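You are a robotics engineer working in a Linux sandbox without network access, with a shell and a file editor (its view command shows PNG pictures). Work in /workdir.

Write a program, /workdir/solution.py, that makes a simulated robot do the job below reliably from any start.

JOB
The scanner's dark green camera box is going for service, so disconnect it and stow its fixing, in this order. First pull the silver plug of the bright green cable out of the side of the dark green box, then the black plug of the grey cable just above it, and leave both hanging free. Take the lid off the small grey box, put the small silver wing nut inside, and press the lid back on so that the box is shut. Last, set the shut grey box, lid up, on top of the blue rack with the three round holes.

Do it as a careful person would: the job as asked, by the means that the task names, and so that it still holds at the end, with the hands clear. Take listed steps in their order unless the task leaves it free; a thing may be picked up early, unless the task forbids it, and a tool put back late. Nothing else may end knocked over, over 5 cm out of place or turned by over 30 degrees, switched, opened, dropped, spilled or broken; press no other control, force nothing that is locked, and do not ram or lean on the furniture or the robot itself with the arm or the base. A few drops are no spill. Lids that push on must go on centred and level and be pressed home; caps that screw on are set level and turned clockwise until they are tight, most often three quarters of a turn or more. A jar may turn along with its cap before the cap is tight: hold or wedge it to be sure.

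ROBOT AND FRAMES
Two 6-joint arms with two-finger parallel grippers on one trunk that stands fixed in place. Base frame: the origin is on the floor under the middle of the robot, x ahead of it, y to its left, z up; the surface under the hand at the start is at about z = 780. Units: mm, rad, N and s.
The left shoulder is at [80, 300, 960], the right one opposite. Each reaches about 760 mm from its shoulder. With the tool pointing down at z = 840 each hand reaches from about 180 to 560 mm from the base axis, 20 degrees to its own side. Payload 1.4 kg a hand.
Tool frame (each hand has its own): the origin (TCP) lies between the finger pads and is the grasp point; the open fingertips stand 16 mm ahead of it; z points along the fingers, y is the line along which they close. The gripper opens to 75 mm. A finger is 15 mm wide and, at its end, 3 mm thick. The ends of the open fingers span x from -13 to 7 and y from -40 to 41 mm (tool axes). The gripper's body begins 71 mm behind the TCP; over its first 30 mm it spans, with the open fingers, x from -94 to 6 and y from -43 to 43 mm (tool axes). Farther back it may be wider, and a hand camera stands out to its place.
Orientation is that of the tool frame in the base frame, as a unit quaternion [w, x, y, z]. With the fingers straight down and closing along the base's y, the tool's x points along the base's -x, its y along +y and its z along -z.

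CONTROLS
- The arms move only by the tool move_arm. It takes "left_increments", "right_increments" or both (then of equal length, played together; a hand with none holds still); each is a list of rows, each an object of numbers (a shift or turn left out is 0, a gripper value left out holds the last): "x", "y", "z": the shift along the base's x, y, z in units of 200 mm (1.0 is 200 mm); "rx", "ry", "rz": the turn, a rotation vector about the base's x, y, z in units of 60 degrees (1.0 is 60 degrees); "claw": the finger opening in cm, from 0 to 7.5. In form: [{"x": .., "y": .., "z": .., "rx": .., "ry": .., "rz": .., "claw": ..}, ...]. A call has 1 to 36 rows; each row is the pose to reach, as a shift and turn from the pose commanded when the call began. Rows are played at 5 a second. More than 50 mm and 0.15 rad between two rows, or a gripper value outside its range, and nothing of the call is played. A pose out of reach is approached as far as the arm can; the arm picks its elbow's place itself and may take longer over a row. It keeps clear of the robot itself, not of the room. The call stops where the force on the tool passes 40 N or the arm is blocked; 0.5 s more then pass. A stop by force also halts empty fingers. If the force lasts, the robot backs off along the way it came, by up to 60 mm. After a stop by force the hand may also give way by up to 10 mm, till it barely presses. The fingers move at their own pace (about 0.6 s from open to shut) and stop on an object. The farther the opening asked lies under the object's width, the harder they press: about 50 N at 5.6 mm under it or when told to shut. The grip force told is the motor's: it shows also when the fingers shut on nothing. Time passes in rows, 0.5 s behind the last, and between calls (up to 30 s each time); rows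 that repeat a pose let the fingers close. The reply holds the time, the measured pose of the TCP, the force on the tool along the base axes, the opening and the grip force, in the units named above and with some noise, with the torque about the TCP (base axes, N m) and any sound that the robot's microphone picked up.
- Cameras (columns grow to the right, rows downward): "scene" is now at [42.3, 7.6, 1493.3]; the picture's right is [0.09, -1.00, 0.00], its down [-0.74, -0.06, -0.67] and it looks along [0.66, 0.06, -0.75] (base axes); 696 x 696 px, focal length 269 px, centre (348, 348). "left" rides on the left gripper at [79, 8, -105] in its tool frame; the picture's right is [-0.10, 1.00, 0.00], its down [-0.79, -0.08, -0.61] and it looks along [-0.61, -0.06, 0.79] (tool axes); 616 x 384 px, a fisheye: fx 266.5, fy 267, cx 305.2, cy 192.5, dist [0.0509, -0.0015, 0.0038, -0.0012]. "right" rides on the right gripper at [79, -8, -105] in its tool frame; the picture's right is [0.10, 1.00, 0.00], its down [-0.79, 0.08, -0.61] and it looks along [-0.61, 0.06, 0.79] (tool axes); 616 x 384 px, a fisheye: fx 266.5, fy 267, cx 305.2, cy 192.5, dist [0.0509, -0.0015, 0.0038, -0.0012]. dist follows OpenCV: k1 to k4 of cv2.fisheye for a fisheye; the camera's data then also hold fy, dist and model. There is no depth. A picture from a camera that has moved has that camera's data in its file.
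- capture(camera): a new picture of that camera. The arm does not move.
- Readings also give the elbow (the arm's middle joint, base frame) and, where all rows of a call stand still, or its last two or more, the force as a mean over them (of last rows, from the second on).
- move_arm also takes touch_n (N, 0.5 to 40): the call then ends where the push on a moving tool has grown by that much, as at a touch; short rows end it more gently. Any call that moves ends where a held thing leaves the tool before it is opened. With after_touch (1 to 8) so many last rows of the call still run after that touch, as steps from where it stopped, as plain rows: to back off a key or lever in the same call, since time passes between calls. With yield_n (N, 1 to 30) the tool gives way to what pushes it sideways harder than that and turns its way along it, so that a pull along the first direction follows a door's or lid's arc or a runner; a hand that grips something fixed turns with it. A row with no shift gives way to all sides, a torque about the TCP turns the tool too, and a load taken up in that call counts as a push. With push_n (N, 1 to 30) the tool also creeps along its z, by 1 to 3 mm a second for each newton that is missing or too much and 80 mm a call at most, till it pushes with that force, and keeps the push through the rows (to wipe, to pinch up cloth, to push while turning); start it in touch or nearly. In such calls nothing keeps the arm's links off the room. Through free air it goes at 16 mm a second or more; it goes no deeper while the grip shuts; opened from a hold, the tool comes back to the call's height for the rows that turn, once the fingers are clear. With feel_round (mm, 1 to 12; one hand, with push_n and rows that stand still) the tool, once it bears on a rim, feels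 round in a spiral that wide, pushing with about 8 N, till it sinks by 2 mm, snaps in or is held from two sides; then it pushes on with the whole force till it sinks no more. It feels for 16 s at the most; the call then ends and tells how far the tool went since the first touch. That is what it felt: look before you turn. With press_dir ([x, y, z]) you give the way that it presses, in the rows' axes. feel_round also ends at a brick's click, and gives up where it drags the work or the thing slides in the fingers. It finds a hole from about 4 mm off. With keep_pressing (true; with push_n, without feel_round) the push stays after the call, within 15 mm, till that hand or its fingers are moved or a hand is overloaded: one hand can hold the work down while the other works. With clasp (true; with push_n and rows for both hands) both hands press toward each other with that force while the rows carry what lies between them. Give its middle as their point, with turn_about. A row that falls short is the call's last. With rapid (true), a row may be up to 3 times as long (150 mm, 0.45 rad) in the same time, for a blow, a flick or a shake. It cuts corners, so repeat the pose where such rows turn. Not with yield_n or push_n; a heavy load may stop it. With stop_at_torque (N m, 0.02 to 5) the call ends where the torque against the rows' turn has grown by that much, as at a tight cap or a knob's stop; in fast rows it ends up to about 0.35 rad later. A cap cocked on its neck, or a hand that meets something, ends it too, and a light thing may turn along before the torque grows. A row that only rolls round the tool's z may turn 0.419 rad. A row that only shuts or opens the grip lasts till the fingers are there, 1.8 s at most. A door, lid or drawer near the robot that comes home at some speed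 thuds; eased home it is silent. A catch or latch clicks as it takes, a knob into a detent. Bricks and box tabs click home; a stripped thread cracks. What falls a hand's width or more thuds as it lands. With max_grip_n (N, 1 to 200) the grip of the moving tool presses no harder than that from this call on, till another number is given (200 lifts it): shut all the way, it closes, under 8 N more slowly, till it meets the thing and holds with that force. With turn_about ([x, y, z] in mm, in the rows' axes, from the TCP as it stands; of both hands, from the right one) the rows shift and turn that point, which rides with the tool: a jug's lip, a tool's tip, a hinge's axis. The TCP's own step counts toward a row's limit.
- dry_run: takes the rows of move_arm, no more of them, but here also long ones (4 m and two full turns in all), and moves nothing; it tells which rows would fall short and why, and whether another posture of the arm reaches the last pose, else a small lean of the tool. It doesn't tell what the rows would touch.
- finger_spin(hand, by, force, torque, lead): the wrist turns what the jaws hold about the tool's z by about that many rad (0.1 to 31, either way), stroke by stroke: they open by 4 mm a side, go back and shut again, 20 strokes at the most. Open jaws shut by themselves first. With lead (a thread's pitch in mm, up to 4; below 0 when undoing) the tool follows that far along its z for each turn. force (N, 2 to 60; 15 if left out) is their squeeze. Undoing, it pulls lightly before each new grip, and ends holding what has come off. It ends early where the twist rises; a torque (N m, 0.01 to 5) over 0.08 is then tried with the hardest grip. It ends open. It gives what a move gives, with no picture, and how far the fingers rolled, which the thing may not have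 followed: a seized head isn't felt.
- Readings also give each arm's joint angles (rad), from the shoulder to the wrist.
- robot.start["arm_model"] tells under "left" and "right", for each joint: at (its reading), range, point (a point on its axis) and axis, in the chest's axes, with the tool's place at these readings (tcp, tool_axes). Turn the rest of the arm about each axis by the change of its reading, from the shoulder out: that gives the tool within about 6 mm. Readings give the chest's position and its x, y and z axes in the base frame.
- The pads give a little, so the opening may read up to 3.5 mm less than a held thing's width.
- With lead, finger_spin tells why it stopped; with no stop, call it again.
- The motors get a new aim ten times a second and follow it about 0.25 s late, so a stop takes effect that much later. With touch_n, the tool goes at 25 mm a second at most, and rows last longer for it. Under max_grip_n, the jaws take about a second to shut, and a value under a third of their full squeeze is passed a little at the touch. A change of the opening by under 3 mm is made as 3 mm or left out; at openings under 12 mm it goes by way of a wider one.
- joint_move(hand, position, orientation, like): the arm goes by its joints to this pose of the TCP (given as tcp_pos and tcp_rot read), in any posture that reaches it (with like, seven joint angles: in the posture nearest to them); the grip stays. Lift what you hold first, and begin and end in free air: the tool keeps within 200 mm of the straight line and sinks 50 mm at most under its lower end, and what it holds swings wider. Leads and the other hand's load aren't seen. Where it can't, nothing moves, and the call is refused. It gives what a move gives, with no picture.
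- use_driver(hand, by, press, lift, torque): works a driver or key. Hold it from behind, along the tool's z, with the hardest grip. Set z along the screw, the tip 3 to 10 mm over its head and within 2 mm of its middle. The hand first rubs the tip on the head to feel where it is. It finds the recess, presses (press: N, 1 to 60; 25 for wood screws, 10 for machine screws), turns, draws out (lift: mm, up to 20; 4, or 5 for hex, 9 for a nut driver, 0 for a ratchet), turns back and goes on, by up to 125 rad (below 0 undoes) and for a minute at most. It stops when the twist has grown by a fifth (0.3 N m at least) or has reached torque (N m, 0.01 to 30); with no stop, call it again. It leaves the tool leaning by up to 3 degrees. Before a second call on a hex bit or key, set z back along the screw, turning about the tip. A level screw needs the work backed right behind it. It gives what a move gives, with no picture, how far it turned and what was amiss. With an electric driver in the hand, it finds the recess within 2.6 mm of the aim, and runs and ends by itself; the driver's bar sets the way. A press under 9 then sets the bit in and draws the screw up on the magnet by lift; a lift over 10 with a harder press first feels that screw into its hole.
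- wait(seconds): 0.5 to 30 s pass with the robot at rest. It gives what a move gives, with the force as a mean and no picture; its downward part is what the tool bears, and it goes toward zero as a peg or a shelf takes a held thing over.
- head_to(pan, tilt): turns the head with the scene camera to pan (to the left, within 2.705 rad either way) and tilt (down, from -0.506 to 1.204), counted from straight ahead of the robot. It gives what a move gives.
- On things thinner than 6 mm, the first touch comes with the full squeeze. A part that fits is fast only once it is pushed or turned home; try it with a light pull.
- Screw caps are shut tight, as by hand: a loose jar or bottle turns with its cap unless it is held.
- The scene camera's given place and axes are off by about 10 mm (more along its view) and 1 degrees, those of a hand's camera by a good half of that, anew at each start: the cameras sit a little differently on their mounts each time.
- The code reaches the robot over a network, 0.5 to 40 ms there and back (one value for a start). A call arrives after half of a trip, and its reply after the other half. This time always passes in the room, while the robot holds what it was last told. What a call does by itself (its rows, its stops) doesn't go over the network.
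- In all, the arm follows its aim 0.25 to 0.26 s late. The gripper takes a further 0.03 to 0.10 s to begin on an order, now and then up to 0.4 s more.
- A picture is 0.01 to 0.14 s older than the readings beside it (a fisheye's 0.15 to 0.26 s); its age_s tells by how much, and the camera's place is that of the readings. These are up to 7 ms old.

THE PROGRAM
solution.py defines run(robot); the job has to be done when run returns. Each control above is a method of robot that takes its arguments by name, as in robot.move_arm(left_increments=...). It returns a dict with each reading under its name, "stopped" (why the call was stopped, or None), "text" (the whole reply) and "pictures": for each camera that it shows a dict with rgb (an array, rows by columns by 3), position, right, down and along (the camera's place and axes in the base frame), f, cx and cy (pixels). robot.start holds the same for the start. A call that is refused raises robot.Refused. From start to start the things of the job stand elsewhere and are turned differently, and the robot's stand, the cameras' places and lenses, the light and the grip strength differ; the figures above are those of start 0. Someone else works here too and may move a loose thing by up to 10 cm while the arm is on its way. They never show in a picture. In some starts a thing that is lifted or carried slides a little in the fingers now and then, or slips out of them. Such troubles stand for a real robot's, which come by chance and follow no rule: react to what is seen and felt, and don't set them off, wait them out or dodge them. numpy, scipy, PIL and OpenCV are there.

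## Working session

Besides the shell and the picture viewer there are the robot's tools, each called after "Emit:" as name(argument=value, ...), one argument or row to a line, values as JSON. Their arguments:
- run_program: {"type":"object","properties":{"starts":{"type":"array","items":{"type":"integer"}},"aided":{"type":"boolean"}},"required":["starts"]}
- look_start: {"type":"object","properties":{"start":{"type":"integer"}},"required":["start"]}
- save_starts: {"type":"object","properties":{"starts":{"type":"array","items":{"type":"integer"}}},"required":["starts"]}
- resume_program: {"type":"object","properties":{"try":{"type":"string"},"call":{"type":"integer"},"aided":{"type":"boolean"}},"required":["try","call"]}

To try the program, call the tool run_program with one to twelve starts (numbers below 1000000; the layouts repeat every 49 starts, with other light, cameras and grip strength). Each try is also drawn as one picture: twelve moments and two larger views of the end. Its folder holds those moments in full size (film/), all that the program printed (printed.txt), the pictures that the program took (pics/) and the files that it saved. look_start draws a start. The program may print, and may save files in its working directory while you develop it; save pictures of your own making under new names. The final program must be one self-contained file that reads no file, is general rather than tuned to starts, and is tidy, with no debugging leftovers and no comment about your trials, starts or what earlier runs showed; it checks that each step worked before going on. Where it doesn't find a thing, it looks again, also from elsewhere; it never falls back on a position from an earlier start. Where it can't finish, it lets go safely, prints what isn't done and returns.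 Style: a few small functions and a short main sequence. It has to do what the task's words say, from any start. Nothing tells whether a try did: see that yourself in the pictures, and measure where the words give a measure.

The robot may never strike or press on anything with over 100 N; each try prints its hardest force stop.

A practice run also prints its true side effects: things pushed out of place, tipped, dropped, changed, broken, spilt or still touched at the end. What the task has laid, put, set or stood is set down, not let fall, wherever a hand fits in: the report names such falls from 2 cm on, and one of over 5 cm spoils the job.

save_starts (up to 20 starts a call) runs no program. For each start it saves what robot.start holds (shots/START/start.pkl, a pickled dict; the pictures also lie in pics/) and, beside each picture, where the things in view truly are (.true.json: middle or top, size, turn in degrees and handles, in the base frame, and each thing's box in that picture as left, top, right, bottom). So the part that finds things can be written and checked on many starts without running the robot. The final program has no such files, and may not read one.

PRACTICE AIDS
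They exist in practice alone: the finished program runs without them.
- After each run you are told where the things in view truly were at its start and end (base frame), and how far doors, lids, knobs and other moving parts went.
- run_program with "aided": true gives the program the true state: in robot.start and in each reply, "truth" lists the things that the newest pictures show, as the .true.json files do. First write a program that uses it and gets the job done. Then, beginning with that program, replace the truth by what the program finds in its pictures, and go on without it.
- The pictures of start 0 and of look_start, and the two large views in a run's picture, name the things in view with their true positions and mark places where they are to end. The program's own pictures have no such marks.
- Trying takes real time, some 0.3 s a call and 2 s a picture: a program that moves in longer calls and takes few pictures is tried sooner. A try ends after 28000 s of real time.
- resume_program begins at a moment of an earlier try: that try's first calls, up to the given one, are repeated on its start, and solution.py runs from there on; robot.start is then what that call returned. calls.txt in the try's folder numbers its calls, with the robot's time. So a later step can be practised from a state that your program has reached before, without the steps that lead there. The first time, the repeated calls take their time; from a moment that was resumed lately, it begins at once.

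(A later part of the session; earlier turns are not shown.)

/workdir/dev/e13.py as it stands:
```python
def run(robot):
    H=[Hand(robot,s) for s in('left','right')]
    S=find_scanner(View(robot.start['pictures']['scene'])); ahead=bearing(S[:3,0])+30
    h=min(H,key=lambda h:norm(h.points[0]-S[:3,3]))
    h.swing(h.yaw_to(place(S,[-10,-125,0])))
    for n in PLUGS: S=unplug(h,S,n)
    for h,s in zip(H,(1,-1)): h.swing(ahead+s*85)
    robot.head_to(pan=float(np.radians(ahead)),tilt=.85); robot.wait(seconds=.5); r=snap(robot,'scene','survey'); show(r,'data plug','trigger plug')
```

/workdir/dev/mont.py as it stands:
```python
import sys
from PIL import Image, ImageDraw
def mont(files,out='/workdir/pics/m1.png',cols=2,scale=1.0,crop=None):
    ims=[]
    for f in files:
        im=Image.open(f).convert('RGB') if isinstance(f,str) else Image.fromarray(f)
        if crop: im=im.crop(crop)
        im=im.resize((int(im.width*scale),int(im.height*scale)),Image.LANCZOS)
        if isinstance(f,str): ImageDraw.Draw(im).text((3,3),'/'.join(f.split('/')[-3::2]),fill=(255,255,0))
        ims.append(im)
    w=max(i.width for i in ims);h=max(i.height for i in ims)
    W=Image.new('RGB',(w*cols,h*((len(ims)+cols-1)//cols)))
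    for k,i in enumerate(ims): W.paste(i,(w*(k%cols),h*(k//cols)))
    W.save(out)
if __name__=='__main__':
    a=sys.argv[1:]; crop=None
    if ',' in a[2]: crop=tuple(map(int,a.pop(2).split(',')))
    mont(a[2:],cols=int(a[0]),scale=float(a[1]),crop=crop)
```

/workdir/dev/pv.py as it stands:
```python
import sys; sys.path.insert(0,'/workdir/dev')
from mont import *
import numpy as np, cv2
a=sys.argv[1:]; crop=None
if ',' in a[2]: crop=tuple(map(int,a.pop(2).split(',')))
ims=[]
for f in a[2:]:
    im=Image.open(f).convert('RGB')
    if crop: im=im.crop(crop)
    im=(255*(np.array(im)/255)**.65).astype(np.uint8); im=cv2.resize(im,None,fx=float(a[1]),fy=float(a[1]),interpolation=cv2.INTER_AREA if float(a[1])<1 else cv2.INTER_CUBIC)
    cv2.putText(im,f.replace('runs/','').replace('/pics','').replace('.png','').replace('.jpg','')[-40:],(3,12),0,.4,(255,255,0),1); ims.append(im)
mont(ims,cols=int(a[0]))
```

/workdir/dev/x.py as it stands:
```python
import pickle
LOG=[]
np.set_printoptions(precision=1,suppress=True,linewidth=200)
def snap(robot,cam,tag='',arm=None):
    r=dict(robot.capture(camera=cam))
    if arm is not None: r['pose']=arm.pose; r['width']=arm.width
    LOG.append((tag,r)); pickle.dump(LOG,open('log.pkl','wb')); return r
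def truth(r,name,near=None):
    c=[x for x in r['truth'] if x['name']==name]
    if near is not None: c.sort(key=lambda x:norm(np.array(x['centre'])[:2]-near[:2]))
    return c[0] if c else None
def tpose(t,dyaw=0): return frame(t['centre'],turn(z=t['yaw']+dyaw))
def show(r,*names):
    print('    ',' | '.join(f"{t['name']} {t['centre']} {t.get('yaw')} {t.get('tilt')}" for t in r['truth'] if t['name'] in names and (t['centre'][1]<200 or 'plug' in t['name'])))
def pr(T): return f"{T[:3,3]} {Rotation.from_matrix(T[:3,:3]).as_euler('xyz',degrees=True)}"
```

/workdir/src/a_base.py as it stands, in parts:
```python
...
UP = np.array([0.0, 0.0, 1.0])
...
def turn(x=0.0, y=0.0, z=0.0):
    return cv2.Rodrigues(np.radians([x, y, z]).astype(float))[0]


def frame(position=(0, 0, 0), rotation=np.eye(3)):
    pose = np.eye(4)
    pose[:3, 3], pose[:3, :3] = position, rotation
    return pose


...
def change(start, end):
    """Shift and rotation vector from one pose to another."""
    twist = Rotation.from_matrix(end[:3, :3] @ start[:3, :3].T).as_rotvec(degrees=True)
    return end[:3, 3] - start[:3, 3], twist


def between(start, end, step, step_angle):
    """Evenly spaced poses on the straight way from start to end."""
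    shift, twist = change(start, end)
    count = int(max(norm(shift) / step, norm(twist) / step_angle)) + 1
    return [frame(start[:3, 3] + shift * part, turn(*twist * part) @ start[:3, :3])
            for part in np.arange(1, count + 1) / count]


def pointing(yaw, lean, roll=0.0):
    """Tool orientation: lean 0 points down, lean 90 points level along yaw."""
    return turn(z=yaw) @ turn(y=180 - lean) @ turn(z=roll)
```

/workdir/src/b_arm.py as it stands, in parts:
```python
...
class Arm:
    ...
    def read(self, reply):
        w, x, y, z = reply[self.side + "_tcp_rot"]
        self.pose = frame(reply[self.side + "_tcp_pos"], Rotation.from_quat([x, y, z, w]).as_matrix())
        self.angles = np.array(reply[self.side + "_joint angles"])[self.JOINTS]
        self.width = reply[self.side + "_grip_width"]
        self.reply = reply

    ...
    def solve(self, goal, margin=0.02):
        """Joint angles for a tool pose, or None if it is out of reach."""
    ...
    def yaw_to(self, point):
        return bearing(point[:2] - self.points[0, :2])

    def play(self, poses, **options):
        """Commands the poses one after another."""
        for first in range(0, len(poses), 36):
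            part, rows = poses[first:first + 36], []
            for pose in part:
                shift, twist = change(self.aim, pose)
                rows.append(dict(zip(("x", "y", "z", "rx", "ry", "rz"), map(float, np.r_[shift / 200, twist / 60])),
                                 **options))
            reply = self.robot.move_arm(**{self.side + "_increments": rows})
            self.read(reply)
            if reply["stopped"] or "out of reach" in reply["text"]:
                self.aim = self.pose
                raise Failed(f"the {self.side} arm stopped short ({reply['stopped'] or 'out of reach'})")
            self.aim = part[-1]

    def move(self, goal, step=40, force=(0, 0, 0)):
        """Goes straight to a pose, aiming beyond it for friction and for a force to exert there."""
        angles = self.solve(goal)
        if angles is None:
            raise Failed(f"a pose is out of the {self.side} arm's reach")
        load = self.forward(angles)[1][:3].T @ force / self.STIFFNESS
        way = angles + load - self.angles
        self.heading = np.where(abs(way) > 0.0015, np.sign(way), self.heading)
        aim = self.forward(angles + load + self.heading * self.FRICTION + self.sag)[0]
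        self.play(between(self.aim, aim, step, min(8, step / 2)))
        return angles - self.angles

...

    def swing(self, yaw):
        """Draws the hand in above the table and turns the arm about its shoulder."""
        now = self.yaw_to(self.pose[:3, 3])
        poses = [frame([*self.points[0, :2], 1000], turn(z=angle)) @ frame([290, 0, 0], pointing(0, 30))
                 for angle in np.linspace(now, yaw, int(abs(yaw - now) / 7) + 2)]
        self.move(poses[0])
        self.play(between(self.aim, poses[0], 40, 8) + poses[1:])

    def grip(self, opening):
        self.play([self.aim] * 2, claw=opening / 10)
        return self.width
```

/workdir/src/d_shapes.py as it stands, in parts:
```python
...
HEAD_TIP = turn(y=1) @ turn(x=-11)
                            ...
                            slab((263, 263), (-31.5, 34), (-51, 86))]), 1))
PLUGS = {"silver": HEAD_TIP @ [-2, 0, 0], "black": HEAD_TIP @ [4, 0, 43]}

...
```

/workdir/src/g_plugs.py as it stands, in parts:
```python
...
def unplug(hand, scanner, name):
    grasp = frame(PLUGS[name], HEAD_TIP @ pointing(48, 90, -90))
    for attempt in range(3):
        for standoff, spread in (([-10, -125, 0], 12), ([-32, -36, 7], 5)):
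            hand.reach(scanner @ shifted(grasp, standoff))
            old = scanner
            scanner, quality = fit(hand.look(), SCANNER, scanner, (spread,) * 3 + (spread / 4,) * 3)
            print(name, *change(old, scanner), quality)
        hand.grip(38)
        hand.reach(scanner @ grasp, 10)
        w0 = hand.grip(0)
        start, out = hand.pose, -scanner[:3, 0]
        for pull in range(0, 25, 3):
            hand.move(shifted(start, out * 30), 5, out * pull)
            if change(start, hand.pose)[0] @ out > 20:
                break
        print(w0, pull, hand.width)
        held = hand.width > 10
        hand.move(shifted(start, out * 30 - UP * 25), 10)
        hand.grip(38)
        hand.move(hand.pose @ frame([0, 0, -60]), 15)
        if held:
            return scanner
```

Emit:
run_program(
  starts=[3,13,29,16],
  aided=true,
)

```text
start 3: the program crashed; ended at 31 s after 27 calls; force stops 0; side effects: none; picture: runs/017_start3/film.png
truly, at the start (base frame, mm): data plug middle [700.0, 176.0, 1226.0], turned -120.0 degrees; trigger plug middle [709.0, 181.0, 1268.0], turned -120.0 degrees; parts box middle [461.0, -100.0, 802.0], turned -90.0 degrees; wing nut middle [568.0, 76.0, 790.0], turned -82.0 degrees; blue component rack middle [706.0, -293.0, 830.0], turned 90.0 degrees; parts box lid middle [461.0, 350.0, 835.0], turned -90.0 degrees; parts box middle [461.0, 350.0, 802.0], turned -90.0 degrees; parts box lid middle [461.0, -100.0, 835.0], turned -90.0 degrees; spray can button middle [705.0, 565.0, 927.0], slid to -0.0 (shut 0.0, open 4.0); matting spray can middle [705.0, 565.0, 848.0], turned -90.0 degrees; black scanner lead middle [812.0, 397.0, 937.0]; gauge block middle [470.0, 720.0, 794.0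], turned -85.0 degrees
truly, at the end (base frame, mm): data plug middle [702.0, 195.0, 1178.0], turned -129.0 degrees; trigger plug middle [709.0, 181.0, 1268.0], turned -120.0 degrees; parts box middle [461.0, -100.0, 802.0], turned -90.0 degrees; wing nut middle [568.0, 76.0, 790.0], turned -82.0 degrees; blue component rack middle [706.0, -293.0, 830.0], turned 90.0 degrees; grey trigger cable middle [704.0, 232.0, 1270.0]; camera box trigger socket middle [737.0, 165.0, 1268.0], slid to 0.0 (shut 0.0, open 0.0); camera box data socket middle [729.0, 159.0, 1226.0], slid to 0.0 (shut 0.0, open 0.0); green data cable middle [707.0, 251.0, 1225.0]; scanner box middle [855.0, 192.0, 1230.0], turned -120.0 degrees; parts box lid middle [461.0, -100.0, 835.0], turned -90.0 degrees; black link cable middle [757.0, 339.0, 1161.0]; black scanner lead middle [812.0, 397.0, 937.0]
truly, parts that move: spray can button slides from 0 (shut) to 4 (open) mm: -0 at the start, -0 to -0 on the way, -0 at the end; camera box data socket slides from 0 (shut) to 0 (open) mm: -0 at the start, -0 to -0 on the way, 0 at the end; camera box trigger socket slides from 0 (shut) to 0 (open) mm: 0 at the start, 0 to 0 on the way, 0 at the end
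silver [-2.9 -8.3 10.3] [-2.6 -5.1 -1.3] 0.7421052631578947
silver [2.8 7.5 6.5] [ 1.7 -2.6 -1. ] 0.6666666666666666
12.8 0 13.0
black [ 0.7 -4.  -2. ] [-2.2  3.6  1.3] 0.7037037037037037
black [5.8 2.2 5. ] [ 1.1 -0.8 -1.6] 0.7136929460580913
Traceback (most recent call last):
  File "solution.py", line 448, in run
    for n in PLUGS: S=unplug(h,S,n)
                      ~~~~~~^^^^^^^
  File "solution.py", line 412, in unplug
    hand.reach(scanner @ grasp, 10)
    ~~~~~~~~~~^^^^^^^^^^^^^^^^^^^^^
  File "solution.py", line 152, in reach
    self.sag = np.clip(self.sag + 0.7 * self.move(goal, step), -0.04, 0.04)
                                        ~~~~~~~~~^^^^^^^^^^^^
  File "solution.py", line 141, in move
    raise Failed(f"a pose is out of the {self.side} arm's reach")
<run_path>.Failed: a pose is out of the left arm's reach

start 13: the program crashed; ended at 38 s after 32 calls; force stops 0; side effects: trigger plug is still touched; picture: runs/017_start13/film.png
truly, at the start (base frame, mm): data plug middle [655.0, -335.0, 1226.0], turned -165.0 degrees; trigger plug middle [665.0, -338.0, 1268.0], turned -165.0 degrees; parts box middle [366.0, -436.0, 802.0], turned -135.0 degrees; wing nut middle [477.0, -320.0, 790.0], turned -57.0 degrees; blue component rack middle [511.0, -663.0, 830.0], turned 47.0 degrees; parts box lid middle [366.0, -436.0, 835.0], turned -135.0 degrees; parts box lid middle [684.0, -118.0, 835.0], turned -135.0 degrees; parts box middle [684.0, -118.0, 802.0], turned -135.0 degrees; camera box data socket middle [663.0, -368.0, 1226.0], slid to -0.0 (shut 0.0, open 0.0)
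truly, at the end (base frame, mm): data plug middle [670.0, -323.0, 1178.0], turned -174.0 degrees; trigger plug middle [665.0, -329.0, 1241.0], turned -172.0 degrees; parts box middle [366.0, -436.0, 802.0], turned -135.0 degrees; wing nut middle [477.0, -320.0, 790.0], turned -57.0 degrees; blue component rack middle [511.0, -663.0, 830.0], turned 47.0 degrees; grey trigger cable middle [700.0, -295.0, 1262.0]; camera box trigger socket middle [673.0, -369.0, 1268.0], slid to 0.0 (shut 0.0, open 0.0); camera box data socket middle [663.0, -368.0, 1226.0], slid to 0.0 (shut 0.0, open 0.0); green data cable middle [713.0, -287.0, 1225.0]; scanner box middle [775.0, -434.0, 1230.0], turned -165.0 degrees; black link cable middle [810.0, -260.0, 1161.0]; black scanner lead middle [890.0, -258.0, 937.0]
truly, parts that move: camera box data socket slides from 0 (shut) to 0 (open) mm: -0 at the start, -0 to -0 on the way, 0 at the end; camera box trigger socket slides from 0 (shut) to 0 (open) mm: 0 at the start, 0 to 0 on the way, 0 at the end
silver [23.3 -6.6  4.2] [ 1.7 -2.  -0.2] 0.6507936507936508
silver [ 6.9 -0.4 -5.8] [-0.5 -1.3 -1.6] 0.5726141078838174
12.9 0 12.9
black [-4.6 -1.8  5.2] [0.5 0.3 1.4] 0.6417112299465241
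black [ 5.4  2.5 -5.9] [-0.5 -1.4 -0.9] 0.5590551181102362
11.7 3 11.7
Traceback (most recent call last):
  File "solution.py", line 448, in run
    for n in PLUGS: S=unplug(h,S,n)
                      ~~~~~~^^^^^^^
  File "solution.py", line 422, in unplug
    hand.grip(38)
    ~~~~~~~~~^^^^
  File "solution.py", line 166, in grip
    self.play([self.aim] * 2, claw=opening / 10)
    ~~~~~~~~~^^^^^^^^^^^^^^^^^^^^^^^^^^^^^^^^^^^
  File "solution.py", line 134, in play
    raise Failed(f"the {self.side} arm stopped short ({reply['stopped'] or 'out of reach'})")
<run_path>.Failed: the right arm stopped short (out of reach)

start 29: the program crashed; ended at 24 s after 18 calls; force stops 0; side effects: data plug is still touched; picture: runs/017_start29/film.png
truly, at the start (base frame, mm): data plug middle [335.0, 655.0, 1226.0], turned -75.0 degrees; trigger plug middle [338.0, 665.0, 1268.0], turned -75.0 degrees; parts box middle [419.0, 348.0, 802.0], turned -45.0 degrees; wing nut middle [296.0, 419.0, 790.0], turned -110.0 degrees; blue component rack middle [735.0, 352.0, 830.0], turned 42.0 degrees; parts box lid middle [419.0, 348.0, 835.0], turned -45.0 degrees
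truly, at the end (base frame, mm): data plug middle [320.0, 649.0, 1215.0], turned -86.0 degrees; trigger plug middle [338.0, 665.0, 1268.0], turned -75.0 degrees; parts box middle [419.0, 348.0, 802.0], turned -45.0 degrees; wing nut middle [296.0, 419.0, 790.0], turned -110.0 degrees; blue component rack middle [735.0, 352.0, 830.0], turned 42.0 degrees; green data cable middle [285.0, 706.0, 1238.0]; camera box data socket middle [368.0, 663.0, 1226.0], slid to 0.0 (shut 0.0, open 0.0); grey trigger cable middle [299.0, 697.0, 1270.0]; camera box trigger socket middle [369.0, 673.0, 1268.0], slid to -0.0 (shut 0.0, open 0.0); black link cable middle [260.0, 810.0, 1161.0]; scanner box middle [434.0, 775.0, 1230.0], turned -75.0 degrees; black scanner lead middle [258.0, 890.0, 937.0]; parts box lid middle [100.0, 666.0, 835.0], turned -45.0 degrees
truly, parts that move: camera box data socket slides from 0 (shut) to 0 (open) mm: -0 at the start, -0 to -0 on the way, 0 at the end; camera box trigger socket slides from 0 (shut) to 0 (open) mm: 0 at the start, 0 to 0 on the way, -0 at the end
silver [-25.4  -3.4  21.6] [ 8.2 -4.9  1.4] 0.5742574257425742
silver [-0.4 -0.3  9.8] [-0.8  0.7 -2.3] 0.71900826446281
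12.9 0 12.9
Traceback (most recent call last):
  File "solution.py", line 448, in run
    for n in PLUGS: S=unplug(h,S,n)
                      ~~~~~~^^^^^^^
  File "solution.py", line 422, in unplug
    hand.grip(38)
    ~~~~~~~~~^^^^
  File "solution.py", line 166, in grip
    self.play([self.aim] * 2, claw=opening / 10)
    ~~~~~~~~~^^^^^^^^^^^^^^^^^^^^^^^^^^^^^^^^^^^
  File "solution.py", line 134, in play
    raise Failed(f"the {self.side} arm stopped short ({reply['stopped'] or 'out of reach'})")
<run_path>.Failed: the left arm stopped short (out of reach)

start 16: the program ran to its end; ended at 52 s after 38 calls; force stops 0; side effects: none; picture: runs/017_start16/film.png
truly, at the start (base frame, mm): data plug middle [650.0, 276.0, 1226.0], turned -120.0 degrees; trigger plug middle [659.0, 281.0, 1268.0], turned -120.0 degrees; parts box middle [460.0, -136.0, 802.0], turned -90.0 degrees; wing nut middle [518.0, -110.0, 790.0], turned 90.0 degrees; blue component rack middle [717.0, -244.0, 830.0], turned 74.0 degrees; parts box lid middle [460.0, 314.0, 835.0], turned -90.0 degrees; parts box middle [460.0, 314.0, 802.0], turned -90.0 degrees; parts box lid middle [460.0, -136.0, 835.0], turned -90.0 degrees; black scanner lead middle [762.0, 497.0, 937.0]; black link cable middle [707.0, 439.0, 1161.0]; green data cable middle [654.0, 341.0, 1241.0]; camera box data socket middle [679.0, 259.0, 1226.0], slid to -0.0 (shut 0.0, open 0.0)
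truly, at the end (base frame, mm): data plug middle [652.0, 295.0, 1178.0], turned -129.0 degrees; trigger plug middle [652.0, 289.0, 1235.0], turned -130.0 degrees; parts box middle [460.0, -136.0, 802.0], turned -90.0 degrees; blue component rack middle [717.0, -244.0, 830.0], turned 74.0 degrees
truly, parts that move: camera box data socket slides from 0 (shut) to 0 (open) mm: -0 at the start, -0 to -0 on the way, 0 at the end; camera box trigger socket slides from 0 (shut) to 0 (open) mm: 0 at the start, 0 to 0 on the way, 0 at the end
silver [  1.2   5.7 -13.8] [0.6 1.2 2. ] 0.7230769230769231
silver [ 4.3  4.  -1. ] [-0.  -0.9 -1.9] 0.6198347107438017
13.0 0 13.2
black [-3.  -2.1  2.3] [-0.2  1.   1.7] 0.7105263157894737
black [3.2 4.5 0.6] [-0.6  0.7 -1.2] 0.6390041493775933
11.8 0 11.8
     data plug [652.0, 295.0, 1178.0] -129.0 77 | trigger plug [652.0, 289.0, 1235.0] -130.0 76
```

```bash
cd /workdir; python3 dev/pv.py 2 1.3 0,80,696,560 $(for d in runs/017_*; do ls $d/pics/*scene.png | tail -1; done)
```

```text
(no output)
```

View /workdir/pics/m1.png

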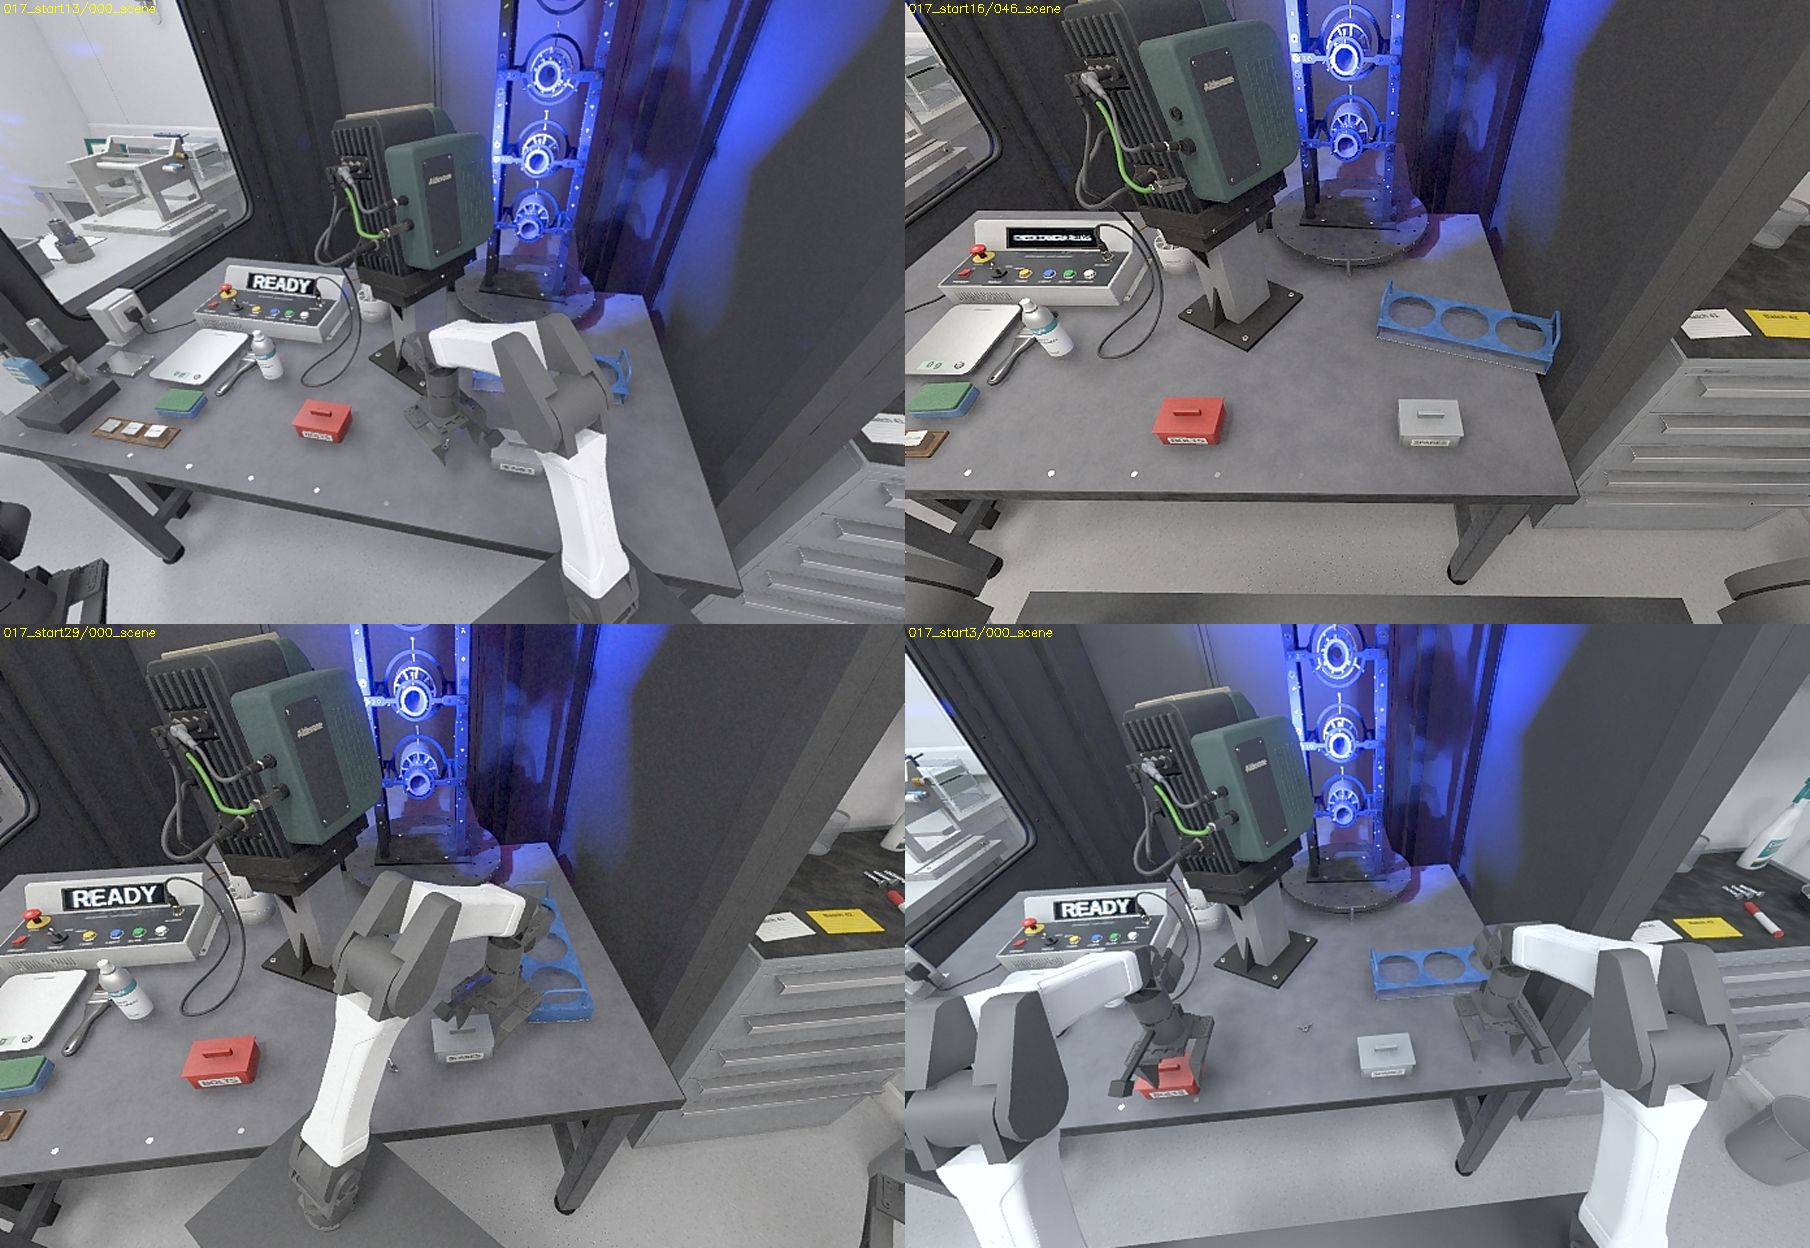

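```bash
cd /workdir; tail -7 runs/017_start29/calls.txt; cat > dev/e14.py <<'E'
def run(robot):
    def p(r): print(r['clock'],r['left_tcp_pos'],r['left_contact_force'],r['left_grip_width'],r['left_joint angles'],[l for l in r['text'].split('\n') if l.split(':')[0] not in r],[k for k in r if k not in robot.start])
    p(robot.start); print(robot.start['text'][-300:])
    p(robot.move_arm(left_increments=[{'claw':3.8}]*2))
    p(robot.move_arm(left_increments=[{}]*2))
    print(robot.dry_run(left_increments=[{'x':0.0}])['text'])
    p(robot.move_arm(left_increments=[{'y':-.05}]*2))
E
cat dev/e14.py > solution.py
```

```text
12 15.1 s capture
13 16.7 s move_arm
14 18.5 s move_arm
15 19.6 s move_arm
16 21.6 s move_arm
17 22.8 s move_arm
18 24.2 s move_arm
```

Emit:
resume_program(
  try="017_start29",
  call=17,
  aided=true,
)

```text
start 29: the program ran to its end; ended at 26 s after 4 calls; force stops 0; side effects: none; picture: runs/018_start29/film.png
truly, at the start (base frame, mm): data plug middle [335.0, 655.0, 1226.0], turned -75.0 degrees; trigger plug middle [338.0, 665.0, 1268.0], turned -75.0 degrees; parts box middle [419.0, 348.0, 802.0], turned -45.0 degrees; wing nut middle [296.0, 419.0, 790.0], turned -110.0 degrees; blue component rack middle [735.0, 352.0, 830.0], turned 42.0 degrees; parts box lid middle [419.0, 348.0, 835.0], turned -45.0 degrees
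truly, at the end (base frame, mm): data plug middle [324.0, 666.0, 1182.0], turned -84.0 degrees; trigger plug middle [338.0, 665.0, 1268.0], turned -75.0 degrees; parts box middle [419.0, 348.0, 802.0], turned -45.0 degrees; wing nut middle [296.0, 419.0, 790.0], turned -110.0 degrees; blue component rack middle [735.0, 352.0, 830.0], turned 42.0 degrees; camera box data socket middle [368.0, 663.0, 1226.0], slid to 0.0 (shut 0.0, open 0.0); green data cable middle [288.0, 712.0, 1227.0]; grey trigger cable middle [299.0, 697.0, 1270.0]; camera box trigger socket middle [369.0, 673.0, 1268.0], slid to -0.0 (shut 0.0, open 0.0); black link cable middle [260.0, 810.0, 1161.0]; scanner box middle [434.0, 775.0, 1230.0], turned -75.0 degrees; black scanner lead middle [258.0, 890.0, 937.0]
truly, parts that move: camera box data socket slides from 0 (shut) to 0 (open) mm: -0 at the start, -0 to -0 on the way, 0 at the end; camera box trigger socket slides from 0 (shut) to 0 (open) mm: 0 at the start, 0 to 0 on the way, -0 at the end
22.8 [292.8, 651.4, 1252.2] [5.2, 12.0, 6.6] 12.9 [-1.103, -0.349, 0.0, 2.047, -0.173, 1.538, 1.682] [] []
angles: [0.005, 0.468, 0.0, 1.627, 1.042, 1.578, -0.005]
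right_elbow: [198.8, -299.0, 1196.1]
left joints allow a turn about the tool's z of: [3.665, -0.349]
chest position: [0.0, 0.3, 960.0]
chest axes: [[1.0, 0.0, -0.0001], [0.0, 1.0, -0.0002], [0.0001, 0.0002, 1.0]]
head pan, tilt: [0.668, 0.787]
24.2 [293.1, 651.3, 1255.5] [0.0, -0.2, 0.1] 37.9 [-1.103, -0.347, 0.0, 2.049, -0.192, 1.538, 1.686] [] ['left_mean force', 'left hand out of reach, approached as far as the arm can', 'right_mean force']
25.1 [293.1, 651.3, 1255.4] [0.0, 0.3, 0.0] 37.9 [-1.103, -0.347, 0.0, 2.049, -0.19, 1.538, 1.686] [] ['left_mean force', 'right_mean force']
every row is in reach
26.1 [291.0, 639.3, 1229.5] [0.7, 2.6, 2.1] 37.9 [-1.087, -0.401, 0.0, 2.161, -0.223, 1.55, 1.688] [] []
```

```bash
cd /workdir; cat > dev/e14.py <<'E'
def run(robot):
    def p(r): print(r['clock'],r['left_tcp_pos'],r['left_contact_force'],r['left_grip_width'],r['left_joint angles'],[k[:20] for k in r if k not in robot.start and 'mean' not in k])
    p(robot.start)
    p(robot.move_arm(left_increments=[{'x':-.145*i/7,'y':-.04*i/7} for i in range(1,8)]))
    p(robot.wait(seconds=1))
    for k in range(3):
        p(robot.move_arm(left_increments=[{'z':-.02*i} for i in range(1,4)]))
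        p(robot.wait(seconds=1))
        p(robot.move_arm(left_increments=[{}]*2))
    p(robot.move_arm(left_increments=[{'claw':3.8}]*2))
    p(robot.move_arm(left_increments=[{'y':-.001}]*2))
    p(robot.move_arm(left_increments=[{'y':-.01}]*2))
E
cat dev/e14.py > solution.py; python3 dev/pv.py 2 1.3 runs/017_start29/pics/0[01][1-9]_left.png
```

```text
(no output)
```

Emit:
resume_program(
  try="017_start29",
  call=15,
  aided=true,
)

```text
start 29: the program ran to its end; ended at 37 s after 14 calls; force stops 0; side effects: data plug is still touched; picture: runs/019_start29/film.png
truly, at the start (base frame, mm): data plug middle [335.0, 655.0, 1226.0], turned -75.0 degrees; trigger plug middle [338.0, 665.0, 1268.0], turned -75.0 degrees; parts box middle [419.0, 348.0, 802.0], turned -45.0 degrees; wing nut middle [296.0, 419.0, 790.0], turned -110.0 degrees; blue component rack middle [735.0, 352.0, 830.0], turned 42.0 degrees; parts box lid middle [419.0, 348.0, 835.0], turned -45.0 degrees
truly, at the end (base frame, mm): data plug middle [327.0, 669.0, 1184.0], turned -79.0 degrees; trigger plug middle [338.0, 665.0, 1268.0], turned -75.0 degrees; parts box middle [419.0, 348.0, 802.0], turned -45.0 degrees; wing nut middle [296.0, 419.0, 790.0], turned -110.0 degrees; blue component rack middle [735.0, 352.0, 830.0], turned 42.0 degrees; camera box data socket middle [368.0, 663.0, 1226.0], slid to 0.0 (shut 0.0, open 0.0); green data cable middle [289.0, 711.0, 1227.0]; grey trigger cable middle [299.0, 697.0, 1270.0]; camera box trigger socket middle [369.0, 673.0, 1268.0], slid to 0.0 (shut 0.0, open 0.0); black link cable middle [260.0, 810.0, 1161.0]; scanner box middle [434.0, 775.0, 1230.0], turned -75.0 degrees; black scanner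 lead middle [258.0, 890.0, 937.0]
truly, parts that move: camera box data socket slides from 0 (shut) to 0 (open) mm: -0 at the start, -0 to -0 on the way, 0 at the end; camera box trigger socket slides from 0 (shut) to 0 (open) mm: 0 at the start, 0 to 0 on the way, 0 at the end
19.6 [320.4, 656.4, 1255.3] [-0.6, -2.1, 0.5] 12.9 [-1.019, -0.271, 0.0, 1.901, -0.019, 1.623, 1.689] []
21.6 [294.0, 654.2, 1262.8] [5.9, 7.3, 3.6] 12.9 [-1.105, -0.325, 0.0, 1.937, -0.035, 1.536, 1.686] ['heard']
23.1 [294.0, 654.4, 1262.7] [3.2, 4.8, 2.0] 12.9 [-1.103, -0.325, 0.0, 1.937, -0.035, 1.536, 1.686] []
24.3 [293.9, 654.6, 1256.9] [4.8, 7.5, 5.1] 12.9 [-1.105, -0.332, 0.0, 1.988, -0.099, 1.536, 1.686] []
25.8 [293.8, 654.7, 1256.8] [3.9, 7.3, 4.5] 12.9 [-1.105, -0.332, 0.0, 1.988, -0.099, 1.536, 1.686] []
26.8 [293.8, 654.7, 1256.8] [4.7, 7.2, 3.3] 12.9 [-1.105, -0.332, 0.0, 1.988, -0.099, 1.536, 1.686] []
27.9 [294.6, 653.8, 1252.2] [4.6, 9.2, 5.6] 12.9 [-1.103, -0.337, 0.0, 2.035, -0.168, 1.536, 1.686] []
29.5 [293.9, 654.0, 1252.6] [4.8, 9.1, 5.8] 12.9 [-1.105, -0.339, 0.0, 2.035, -0.168, 1.536, 1.686] []
30.4 [293.8, 654.0, 1252.5] [4.4, 7.9, 3.8] 12.9 [-1.105, -0.339, 0.0, 2.035, -0.168, 1.536, 1.686] []
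31.6 [294.3, 653.4, 1249.0] [4.3, 10.0, 6.0] 12.9 [-1.103, -0.34, 0.0, 2.073, -0.227, 1.538, 1.686] []
33.1 [294.0, 653.6, 1248.9] [5.4, 9.9, 5.3] 12.9 [-1.103, -0.34, 0.0, 2.073, -0.227, 1.536, 1.686] []
34.0 [294.0, 653.5, 1248.9] [4.7, 9.9, 5.6] 12.9 [-1.103, -0.34, 0.0, 2.073, -0.227, 1.536, 1.686] []
35.5 [294.1, 653.4, 1251.6] [-0.1, 0.5, 0.0] 37.9 [-1.103, -0.339, 0.0, 2.073, -0.241, 1.536, 1.688] ['left hand out of rea']
36.5 [293.0, 652.7, 1221.9] [1.3, 3.6, 1.9] 37.9 [-1.105, -0.351, 0.0, 2.169, -0.297, 1.532, 1.688] []
37.4 [291.7, 649.3, 1224.9] [1.1, 1.4, 2.1] 37.9 [-1.105, -0.363, 0.0, 2.175, -0.295, 1.532, 1.688] []
```

```bash
cd /workdir; python3 - <<'E'
s=open('src/a_base.py').read()
a=s.index('def between'); b=s.index('def pointing')
s=s[:a]+s[b:]
s=s.replace('''Rotation.from_matrix(end[:3, :3] @ start[:3, :3].T).as_rotvec(degrees=True)''','''np.degrees(cv2.Rodrigues(end[:3, :3] @ start[:3, :3].T)[0][:, 0])''')
open('src/a_base.py','w').write(s)
s=open('src/b_arm.py').read()
a=s.index('    def swing'); b=s.index('    def grip')
s=s[:a]+s[b:]
s=s.replace('''    def play(''','''    def swung(self, yaw):
        """The motion of turning the whole arm about its shoulder."""
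        return frame(self.points[0], turn(z=yaw)) @ frame(-self.points[0])

    def way(self, start, end, step):
        """Poses from start to end, about a step apart, on an arc round the shoulder."""
        swing = self.yaw_to(end[:3, 3]) - self.yaw_to(start[:3, 3])
        shift, twist = change(start, self.swung(-swing) @ end)
        length = np.hypot(norm(shift), np.radians(swing) * max(norm(pose[:3, 3] - self.points[0]) for pose in (start, end)))
        count = int(max(length / step, (norm(twist + UP * swing) + 0.1 * abs(swing)) / min(7, step / 2))) + 1
        return [self.swung(swing * part) @ frame(start[:3, 3] + shift * part, turn(*twist * part) @ start[:3, :3])
                for part in np.arange(1, count + 1) / count]

    def play(''')
s=s.replace("between(self.aim, aim, step, min(8, step / 2))","self.way(self.aim, aim, step)")
s=s.replace('''            if reply["stopped"] or "out of reach" in reply["text"]:''','''            if "out of reach" in reply["text"]: print("OOR", self.side, reply["clock"], options)
            if reply["stopped"]:''').replace(" or 'out of reach'","")
s=s.replace("way = angles + load","travel = angles + load").replace("abs(way) > 0.0015, np.sign(way)","abs(travel) > 0.0015, np.sign(travel)").replace("0.7 * self.move","0.5 * self.move")
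s=s.replace('''    def grip(''','''    def fold(self, yaw):
        """Draws the hand in above the table and turns the arm to a yaw."""
        for angle in (self.yaw_to(self.pose[:3, 3]), yaw):
            self.move(self.swung(angle) @ frame([*self.points[0, :2] + [290, 0], 1000], pointing(0, 30)))

    def grip(''')
open('src/b_arm.py','w').write(s)
s=open('src/g_plugs.py').read()
s=s.replace('''    grasp = frame(PLUGS[name], HEAD_TIP @ pointing(48, 90, -90))
''','''    spot, slack = PLUGS[name]
    grasps = [frame(spot, turn(x=tip) @ pointing(48, 90, -90)) for tip in (-11, 0, 12)]
    grasp = next((grasp for grasp in grasps if hand.solve(scanner @ grasp @ frame([0, 0, 25])) is not None), grasps[-1])
''').replace("out * 30), 5","out * 18), 4").replace("@ out > 20","@ out > 12").replace("out * 30 - UP * 25","scanner[:3, :3] @ slack")
open('src/g_plugs.py','w').write(s)
s=open('src/d_shapes.py').read()
s=s.replace('''PLUGS = {"silver": HEAD_TIP @ [-2, 0, 0], "black": HEAD_TIP @ [4, 0, 43]}''','''# Where each plug is gripped, and the way from there to where its short cable lets it hang.
PLUGS = {"silver": (HEAD_TIP @ [-2, 0, 0], [-16, 20, -35]), "black": (HEAD_TIP @ [4, 0, 43], [-22, 20, -12])}''')
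open('src/d_shapes.py','w').write(s)
E
sed -i 's/h.swing(/h.fold(/' dev/e13.py; cat src/*.py dev/x.py dev/e13.py > solution.py
```

```text
(no output)
```

Emit:
run_program(
  starts=[3,13,29,27],
  aided=true,
)

```text
start 3: the program ran to its end; ended at 54 s after 38 calls; force stops 0; side effects: none; picture: runs/020_start3/film.png
truly, at the start (base frame, mm): data plug middle [700.0, 176.0, 1226.0], turned -120.0 degrees; trigger plug middle [709.0, 181.0, 1268.0], turned -120.0 degrees; parts box middle [461.0, -100.0, 802.0], turned -90.0 degrees; wing nut middle [568.0, 76.0, 790.0], turned -82.0 degrees; blue component rack middle [706.0, -293.0, 830.0], turned 90.0 degrees; parts box lid middle [461.0, 350.0, 835.0], turned -90.0 degrees; parts box middle [461.0, 350.0, 802.0], turned -90.0 degrees; parts box lid middle [461.0, -100.0, 835.0], turned -90.0 degrees; spray can button middle [705.0, 565.0, 927.0], slid to -0.0 (shut 0.0, open 4.0); matting spray can middle [705.0, 565.0, 848.0], turned -90.0 degrees; black scanner lead middle [812.0, 397.0, 937.0]; gauge block middle [470.0, 720.0, 794.0], turned -85.0 degrees
truly, at the end (base frame, mm): data plug middle [703.0, 195.0, 1178.0], turned -128.0 degrees; trigger plug middle [702.0, 188.0, 1237.0], turned -130.0 degrees; parts box middle [461.0, -100.0, 802.0], turned -90.0 degrees; wing nut middle [568.0, 76.0, 790.0], turned -82.0 degrees; blue component rack middle [706.0, -293.0, 830.0], turned 90.0 degrees; gauge block middle [470.0, 720.0, 794.0], turned -85.0 degrees
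truly, parts that move: spray can button slides from 0 (shut) to 4 (open) mm: -0 at the start, -0 to -0 on the way, -0 at the end; camera box data socket slides from 0 (shut) to 0 (open) mm: -0 at the start, -0 to -0 on the way, 0 at the end; camera box trigger socket slides from 0 (shut) to 0 (open) mm: 0 at the start, 0 to 0 on the way, 0 at the end
silver [-3.2 -8.3 10.2] [-2.3 -5.4 -1. ] 0.7473684210526316
silver [2.6 7.4 7.1] [ 1.4 -1.8 -1.2] 0.717741935483871
13.0 0 13.0
black [-2.1 -6.1 -2.6] [-2.   3.2  0.5] 0.7700534759358288
black [2.2 2.3 7.2] [ 0.8  0.5 -1.5] 0.6224066390041494
12.2 0 12.0
     data plug [703.0, 195.0, 1178.0] -128.0 77 | trigger plug [702.0, 188.0, 1237.0] -130.0 78

start 13: the program ran to its end; ended at 59 s after 42 calls; force stops 0; side effects: none; picture: runs/020_start13/film.png
truly, at the start (base frame, mm): data plug middle [655.0, -335.0, 1226.0], turned -165.0 degrees; trigger plug middle [665.0, -338.0, 1268.0], turned -165.0 degrees; parts box middle [366.0, -436.0, 802.0], turned -135.0 degrees; wing nut middle [477.0, -320.0, 790.0], turned -57.0 degrees; blue component rack middle [511.0, -663.0, 830.0], turned 47.0 degrees; parts box lid middle [366.0, -436.0, 835.0], turned -135.0 degrees; parts box lid middle [684.0, -118.0, 835.0], turned -135.0 degrees; parts box middle [684.0, -118.0, 802.0], turned -135.0 degrees; camera box data socket middle [663.0, -368.0, 1226.0], slid to -0.0 (shut 0.0, open 0.0)
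truly, at the end (base frame, mm): data plug middle [670.0, -323.0, 1178.0], turned -174.0 degrees; trigger plug middle [668.0, -331.0, 1240.0], turned -169.0 degrees; parts box middle [366.0, -436.0, 802.0], turned -135.0 degrees; wing nut middle [477.0, -320.0, 790.0], turned -57.0 degrees; blue component rack middle [511.0, -663.0, 830.0], turned 47.0 degrees
truly, parts that move: camera box data socket slides from 0 (shut) to 0 (open) mm: -0 at the start, -0 to -0 on the way, 0 at the end; camera box trigger socket slides from 0 (shut) to 0 (open) mm: 0 at the start, 0 to 0 on the way, 0 at the end; spray can button slides from 0 (shut) to 4 (open) mm: -0 at the start, -0 to -0 on the way, -0 at the end
silver [24.4 -7.   3.7] [ 1.8 -0.4 -0.2] 0.6842105263157895
silver [ 4.8  0.3 -2.8] [ 0.5 -1.2 -0.6] 0.5560165975103735
12.9 6 12.9
black [-2.  -1.3  1.8] [-0.9 -0.3  1.1] 0.6310160427807486
black [ 3.7  2.3 -0.9] [ 0.5  0.1 -0.4] 0.5737704918032787
11.7 6 11.7
     data plug [670.0, -323.0, 1178.0] -174.0 77 | trigger plug [668.0, -331.0, 1240.0] -169.0 80

start 29: the program ran to its end; ended at 55 s after 40 calls; force stops 0; side effects: none; picture: runs/020_start29/film.png
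truly, at the start (base frame, mm): data plug middle [335.0, 655.0, 1226.0], turned -75.0 degrees; trigger plug middle [338.0, 665.0, 1268.0], turned -75.0 degrees; parts box middle [419.0, 348.0, 802.0], turned -45.0 degrees; wing nut middle [296.0, 419.0, 790.0], turned -110.0 degrees; blue component rack middle [735.0, 352.0, 830.0], turned 42.0 degrees; parts box lid middle [419.0, 348.0, 835.0], turned -45.0 degrees
truly, at the end (base frame, mm): data plug middle [323.0, 670.0, 1178.0], turned -84.0 degrees; trigger plug middle [335.0, 669.0, 1240.0], turned -76.0 degrees; parts box middle [419.0, 348.0, 802.0], turned -45.0 degrees; wing nut middle [296.0, 419.0, 790.0], turned -110.0 degrees; blue component rack middle [735.0, 352.0, 830.0], turned 42.0 degrees; parts box lid middle [100.0, 666.0, 835.0], turned -45.0 degrees; parts box middle [100.0, 666.0, 802.0], turned -45.0 degrees; gauge block middle [-212.0, 877.0, 794.0], turned -40.0 degrees
truly, parts that move: camera box data socket slides from 0 (shut) to 0 (open) mm: -0 at the start, -0 to -0 on the way, 0 at the end; camera box trigger socket slides from 0 (shut) to 0 (open) mm: 0 at the start, 0 to 0 on the way, 0 at the end; spray can button slides from 0 (shut) to 4 (open) mm: -0 at the start, -0 to -0 on the way, -0 at the end
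silver [-25.   -7.2  22.1] [ 5.1 -5.5  0.3] 0.7222222222222222
silver [-2.3  4.   8.5] [ 1.8  1.2 -1.7] 0.7024793388429752
12.9 0 12.9
black [ 4.  -1.9 -1.8] [-4.  -0.8  1.3] 0.6649214659685864
black [-0.5  4.   4.3] [ 1.7  2.1 -0.3] 0.6556016597510373
11.7 0 11.5
     data plug [323.0, 670.0, 1178.0] -84.0 77 | trigger plug [335.0, 669.0, 1240.0] -76.0 81

start 27: the program ran to its end; ended at 53 s after 37 calls; force stops 0; side effects: none; picture: runs/020_start27/film.png
truly, at the start (base frame, mm): data plug middle [600.0, 226.0, 1226.0], turned -120.0 degrees; trigger plug middle [609.0, 231.0, 1268.0], turned -120.0 degrees; parts box middle [332.0, -50.0, 802.0], turned -90.0 degrees; wing nut middle [310.0, 147.0, 790.0], turned -72.0 degrees; blue component rack middle [569.0, -143.0, 830.0], turned 119.0 degrees; parts box lid middle [332.0, 400.0, 835.0], turned -90.0 degrees; parts box middle [332.0, 400.0, 802.0], turned -90.0 degrees; parts box lid middle [332.0, -50.0, 835.0], turned -90.0 degrees; black scanner lead middle [712.0, 447.0, 937.0]; spray can button middle [605.0, 615.0, 927.0], slid to -0.0 (shut 0.0, open 4.0); matting spray can middle [605.0, 615.0, 848.0], turned -90.0 degrees; black link cable middle [657.0, 389.0, 1161.0]; green data cable middle [604.0, 291.0, 1241.0]; camera box data socket middle [629.0, 209.0, 1226.0], slid to -0.0 (shut 0.0, open 0.0); grey trigger cable middle [604.0, 282.0, 1270.0]
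truly, at the end (base frame, mm): data plug middle [602.0, 245.0, 1178.0], turned -129.0 degrees; trigger plug middle [606.0, 236.0, 1242.0], turned -125.0 degrees; parts box middle [332.0, -50.0, 802.0], turned -90.0 degrees; wing nut middle [310.0, 147.0, 790.0], turned -72.0 degrees; blue component rack middle [569.0, -143.0, 830.0], turned 119.0 degrees; parts box lid middle [332.0, 400.0, 835.0], turned -90.0 degrees; parts box middle [332.0, 400.0, 802.0], turned -90.0 degrees; gauge block middle [370.0, 770.0, 794.0], turned -85.0 degrees; gauge block middle [370.0, 835.0, 791.0], turned -89.0 degrees; gauge block tray middle [370.0, 835.0, 784.0], turned -90.0 degrees
truly, parts that move: spray can button slides from 0 (shut) to 4 (open) mm: -0 at the start, -0 to -0 on the way, -0 at the end; camera box data socket slides from 0 (shut) to 0 (open) mm: -0 at the start, -0 to -0 on the way, 0 at the end; camera box trigger socket slides from 0 (shut) to 0 (open) mm: 0 at the start, 0 to 0 on the way, 0 at the end
silver [ 8.2 11.8 10.8] [-2.5 -3.  -0.7] 0.7263681592039801
silver [1.7 7.1 9.1] [ 0.7 -0.7 -1. ] 0.6875
13.1 0 13.1
black [ 1.9 -6.5 -5.5] [-0.4  0.2  0.5] 0.8041237113402062
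black [0.3 3.9 5.7] [ 0.9 -0.5 -0.7] 0.6929133858267716
11.8 0 11.8
     data plug [602.0, 245.0, 1178.0] -129.0 77 | trigger plug [606.0, 236.0, 1242.0] -125.0 81
```

```bash
cd /workdir; python3 dev/pv.py 2 1.2 0,80,696,560 $(for d in runs/020_*; do ls $d/pics/*scene.png | tail -1; done)
```

```text
(no output)
```

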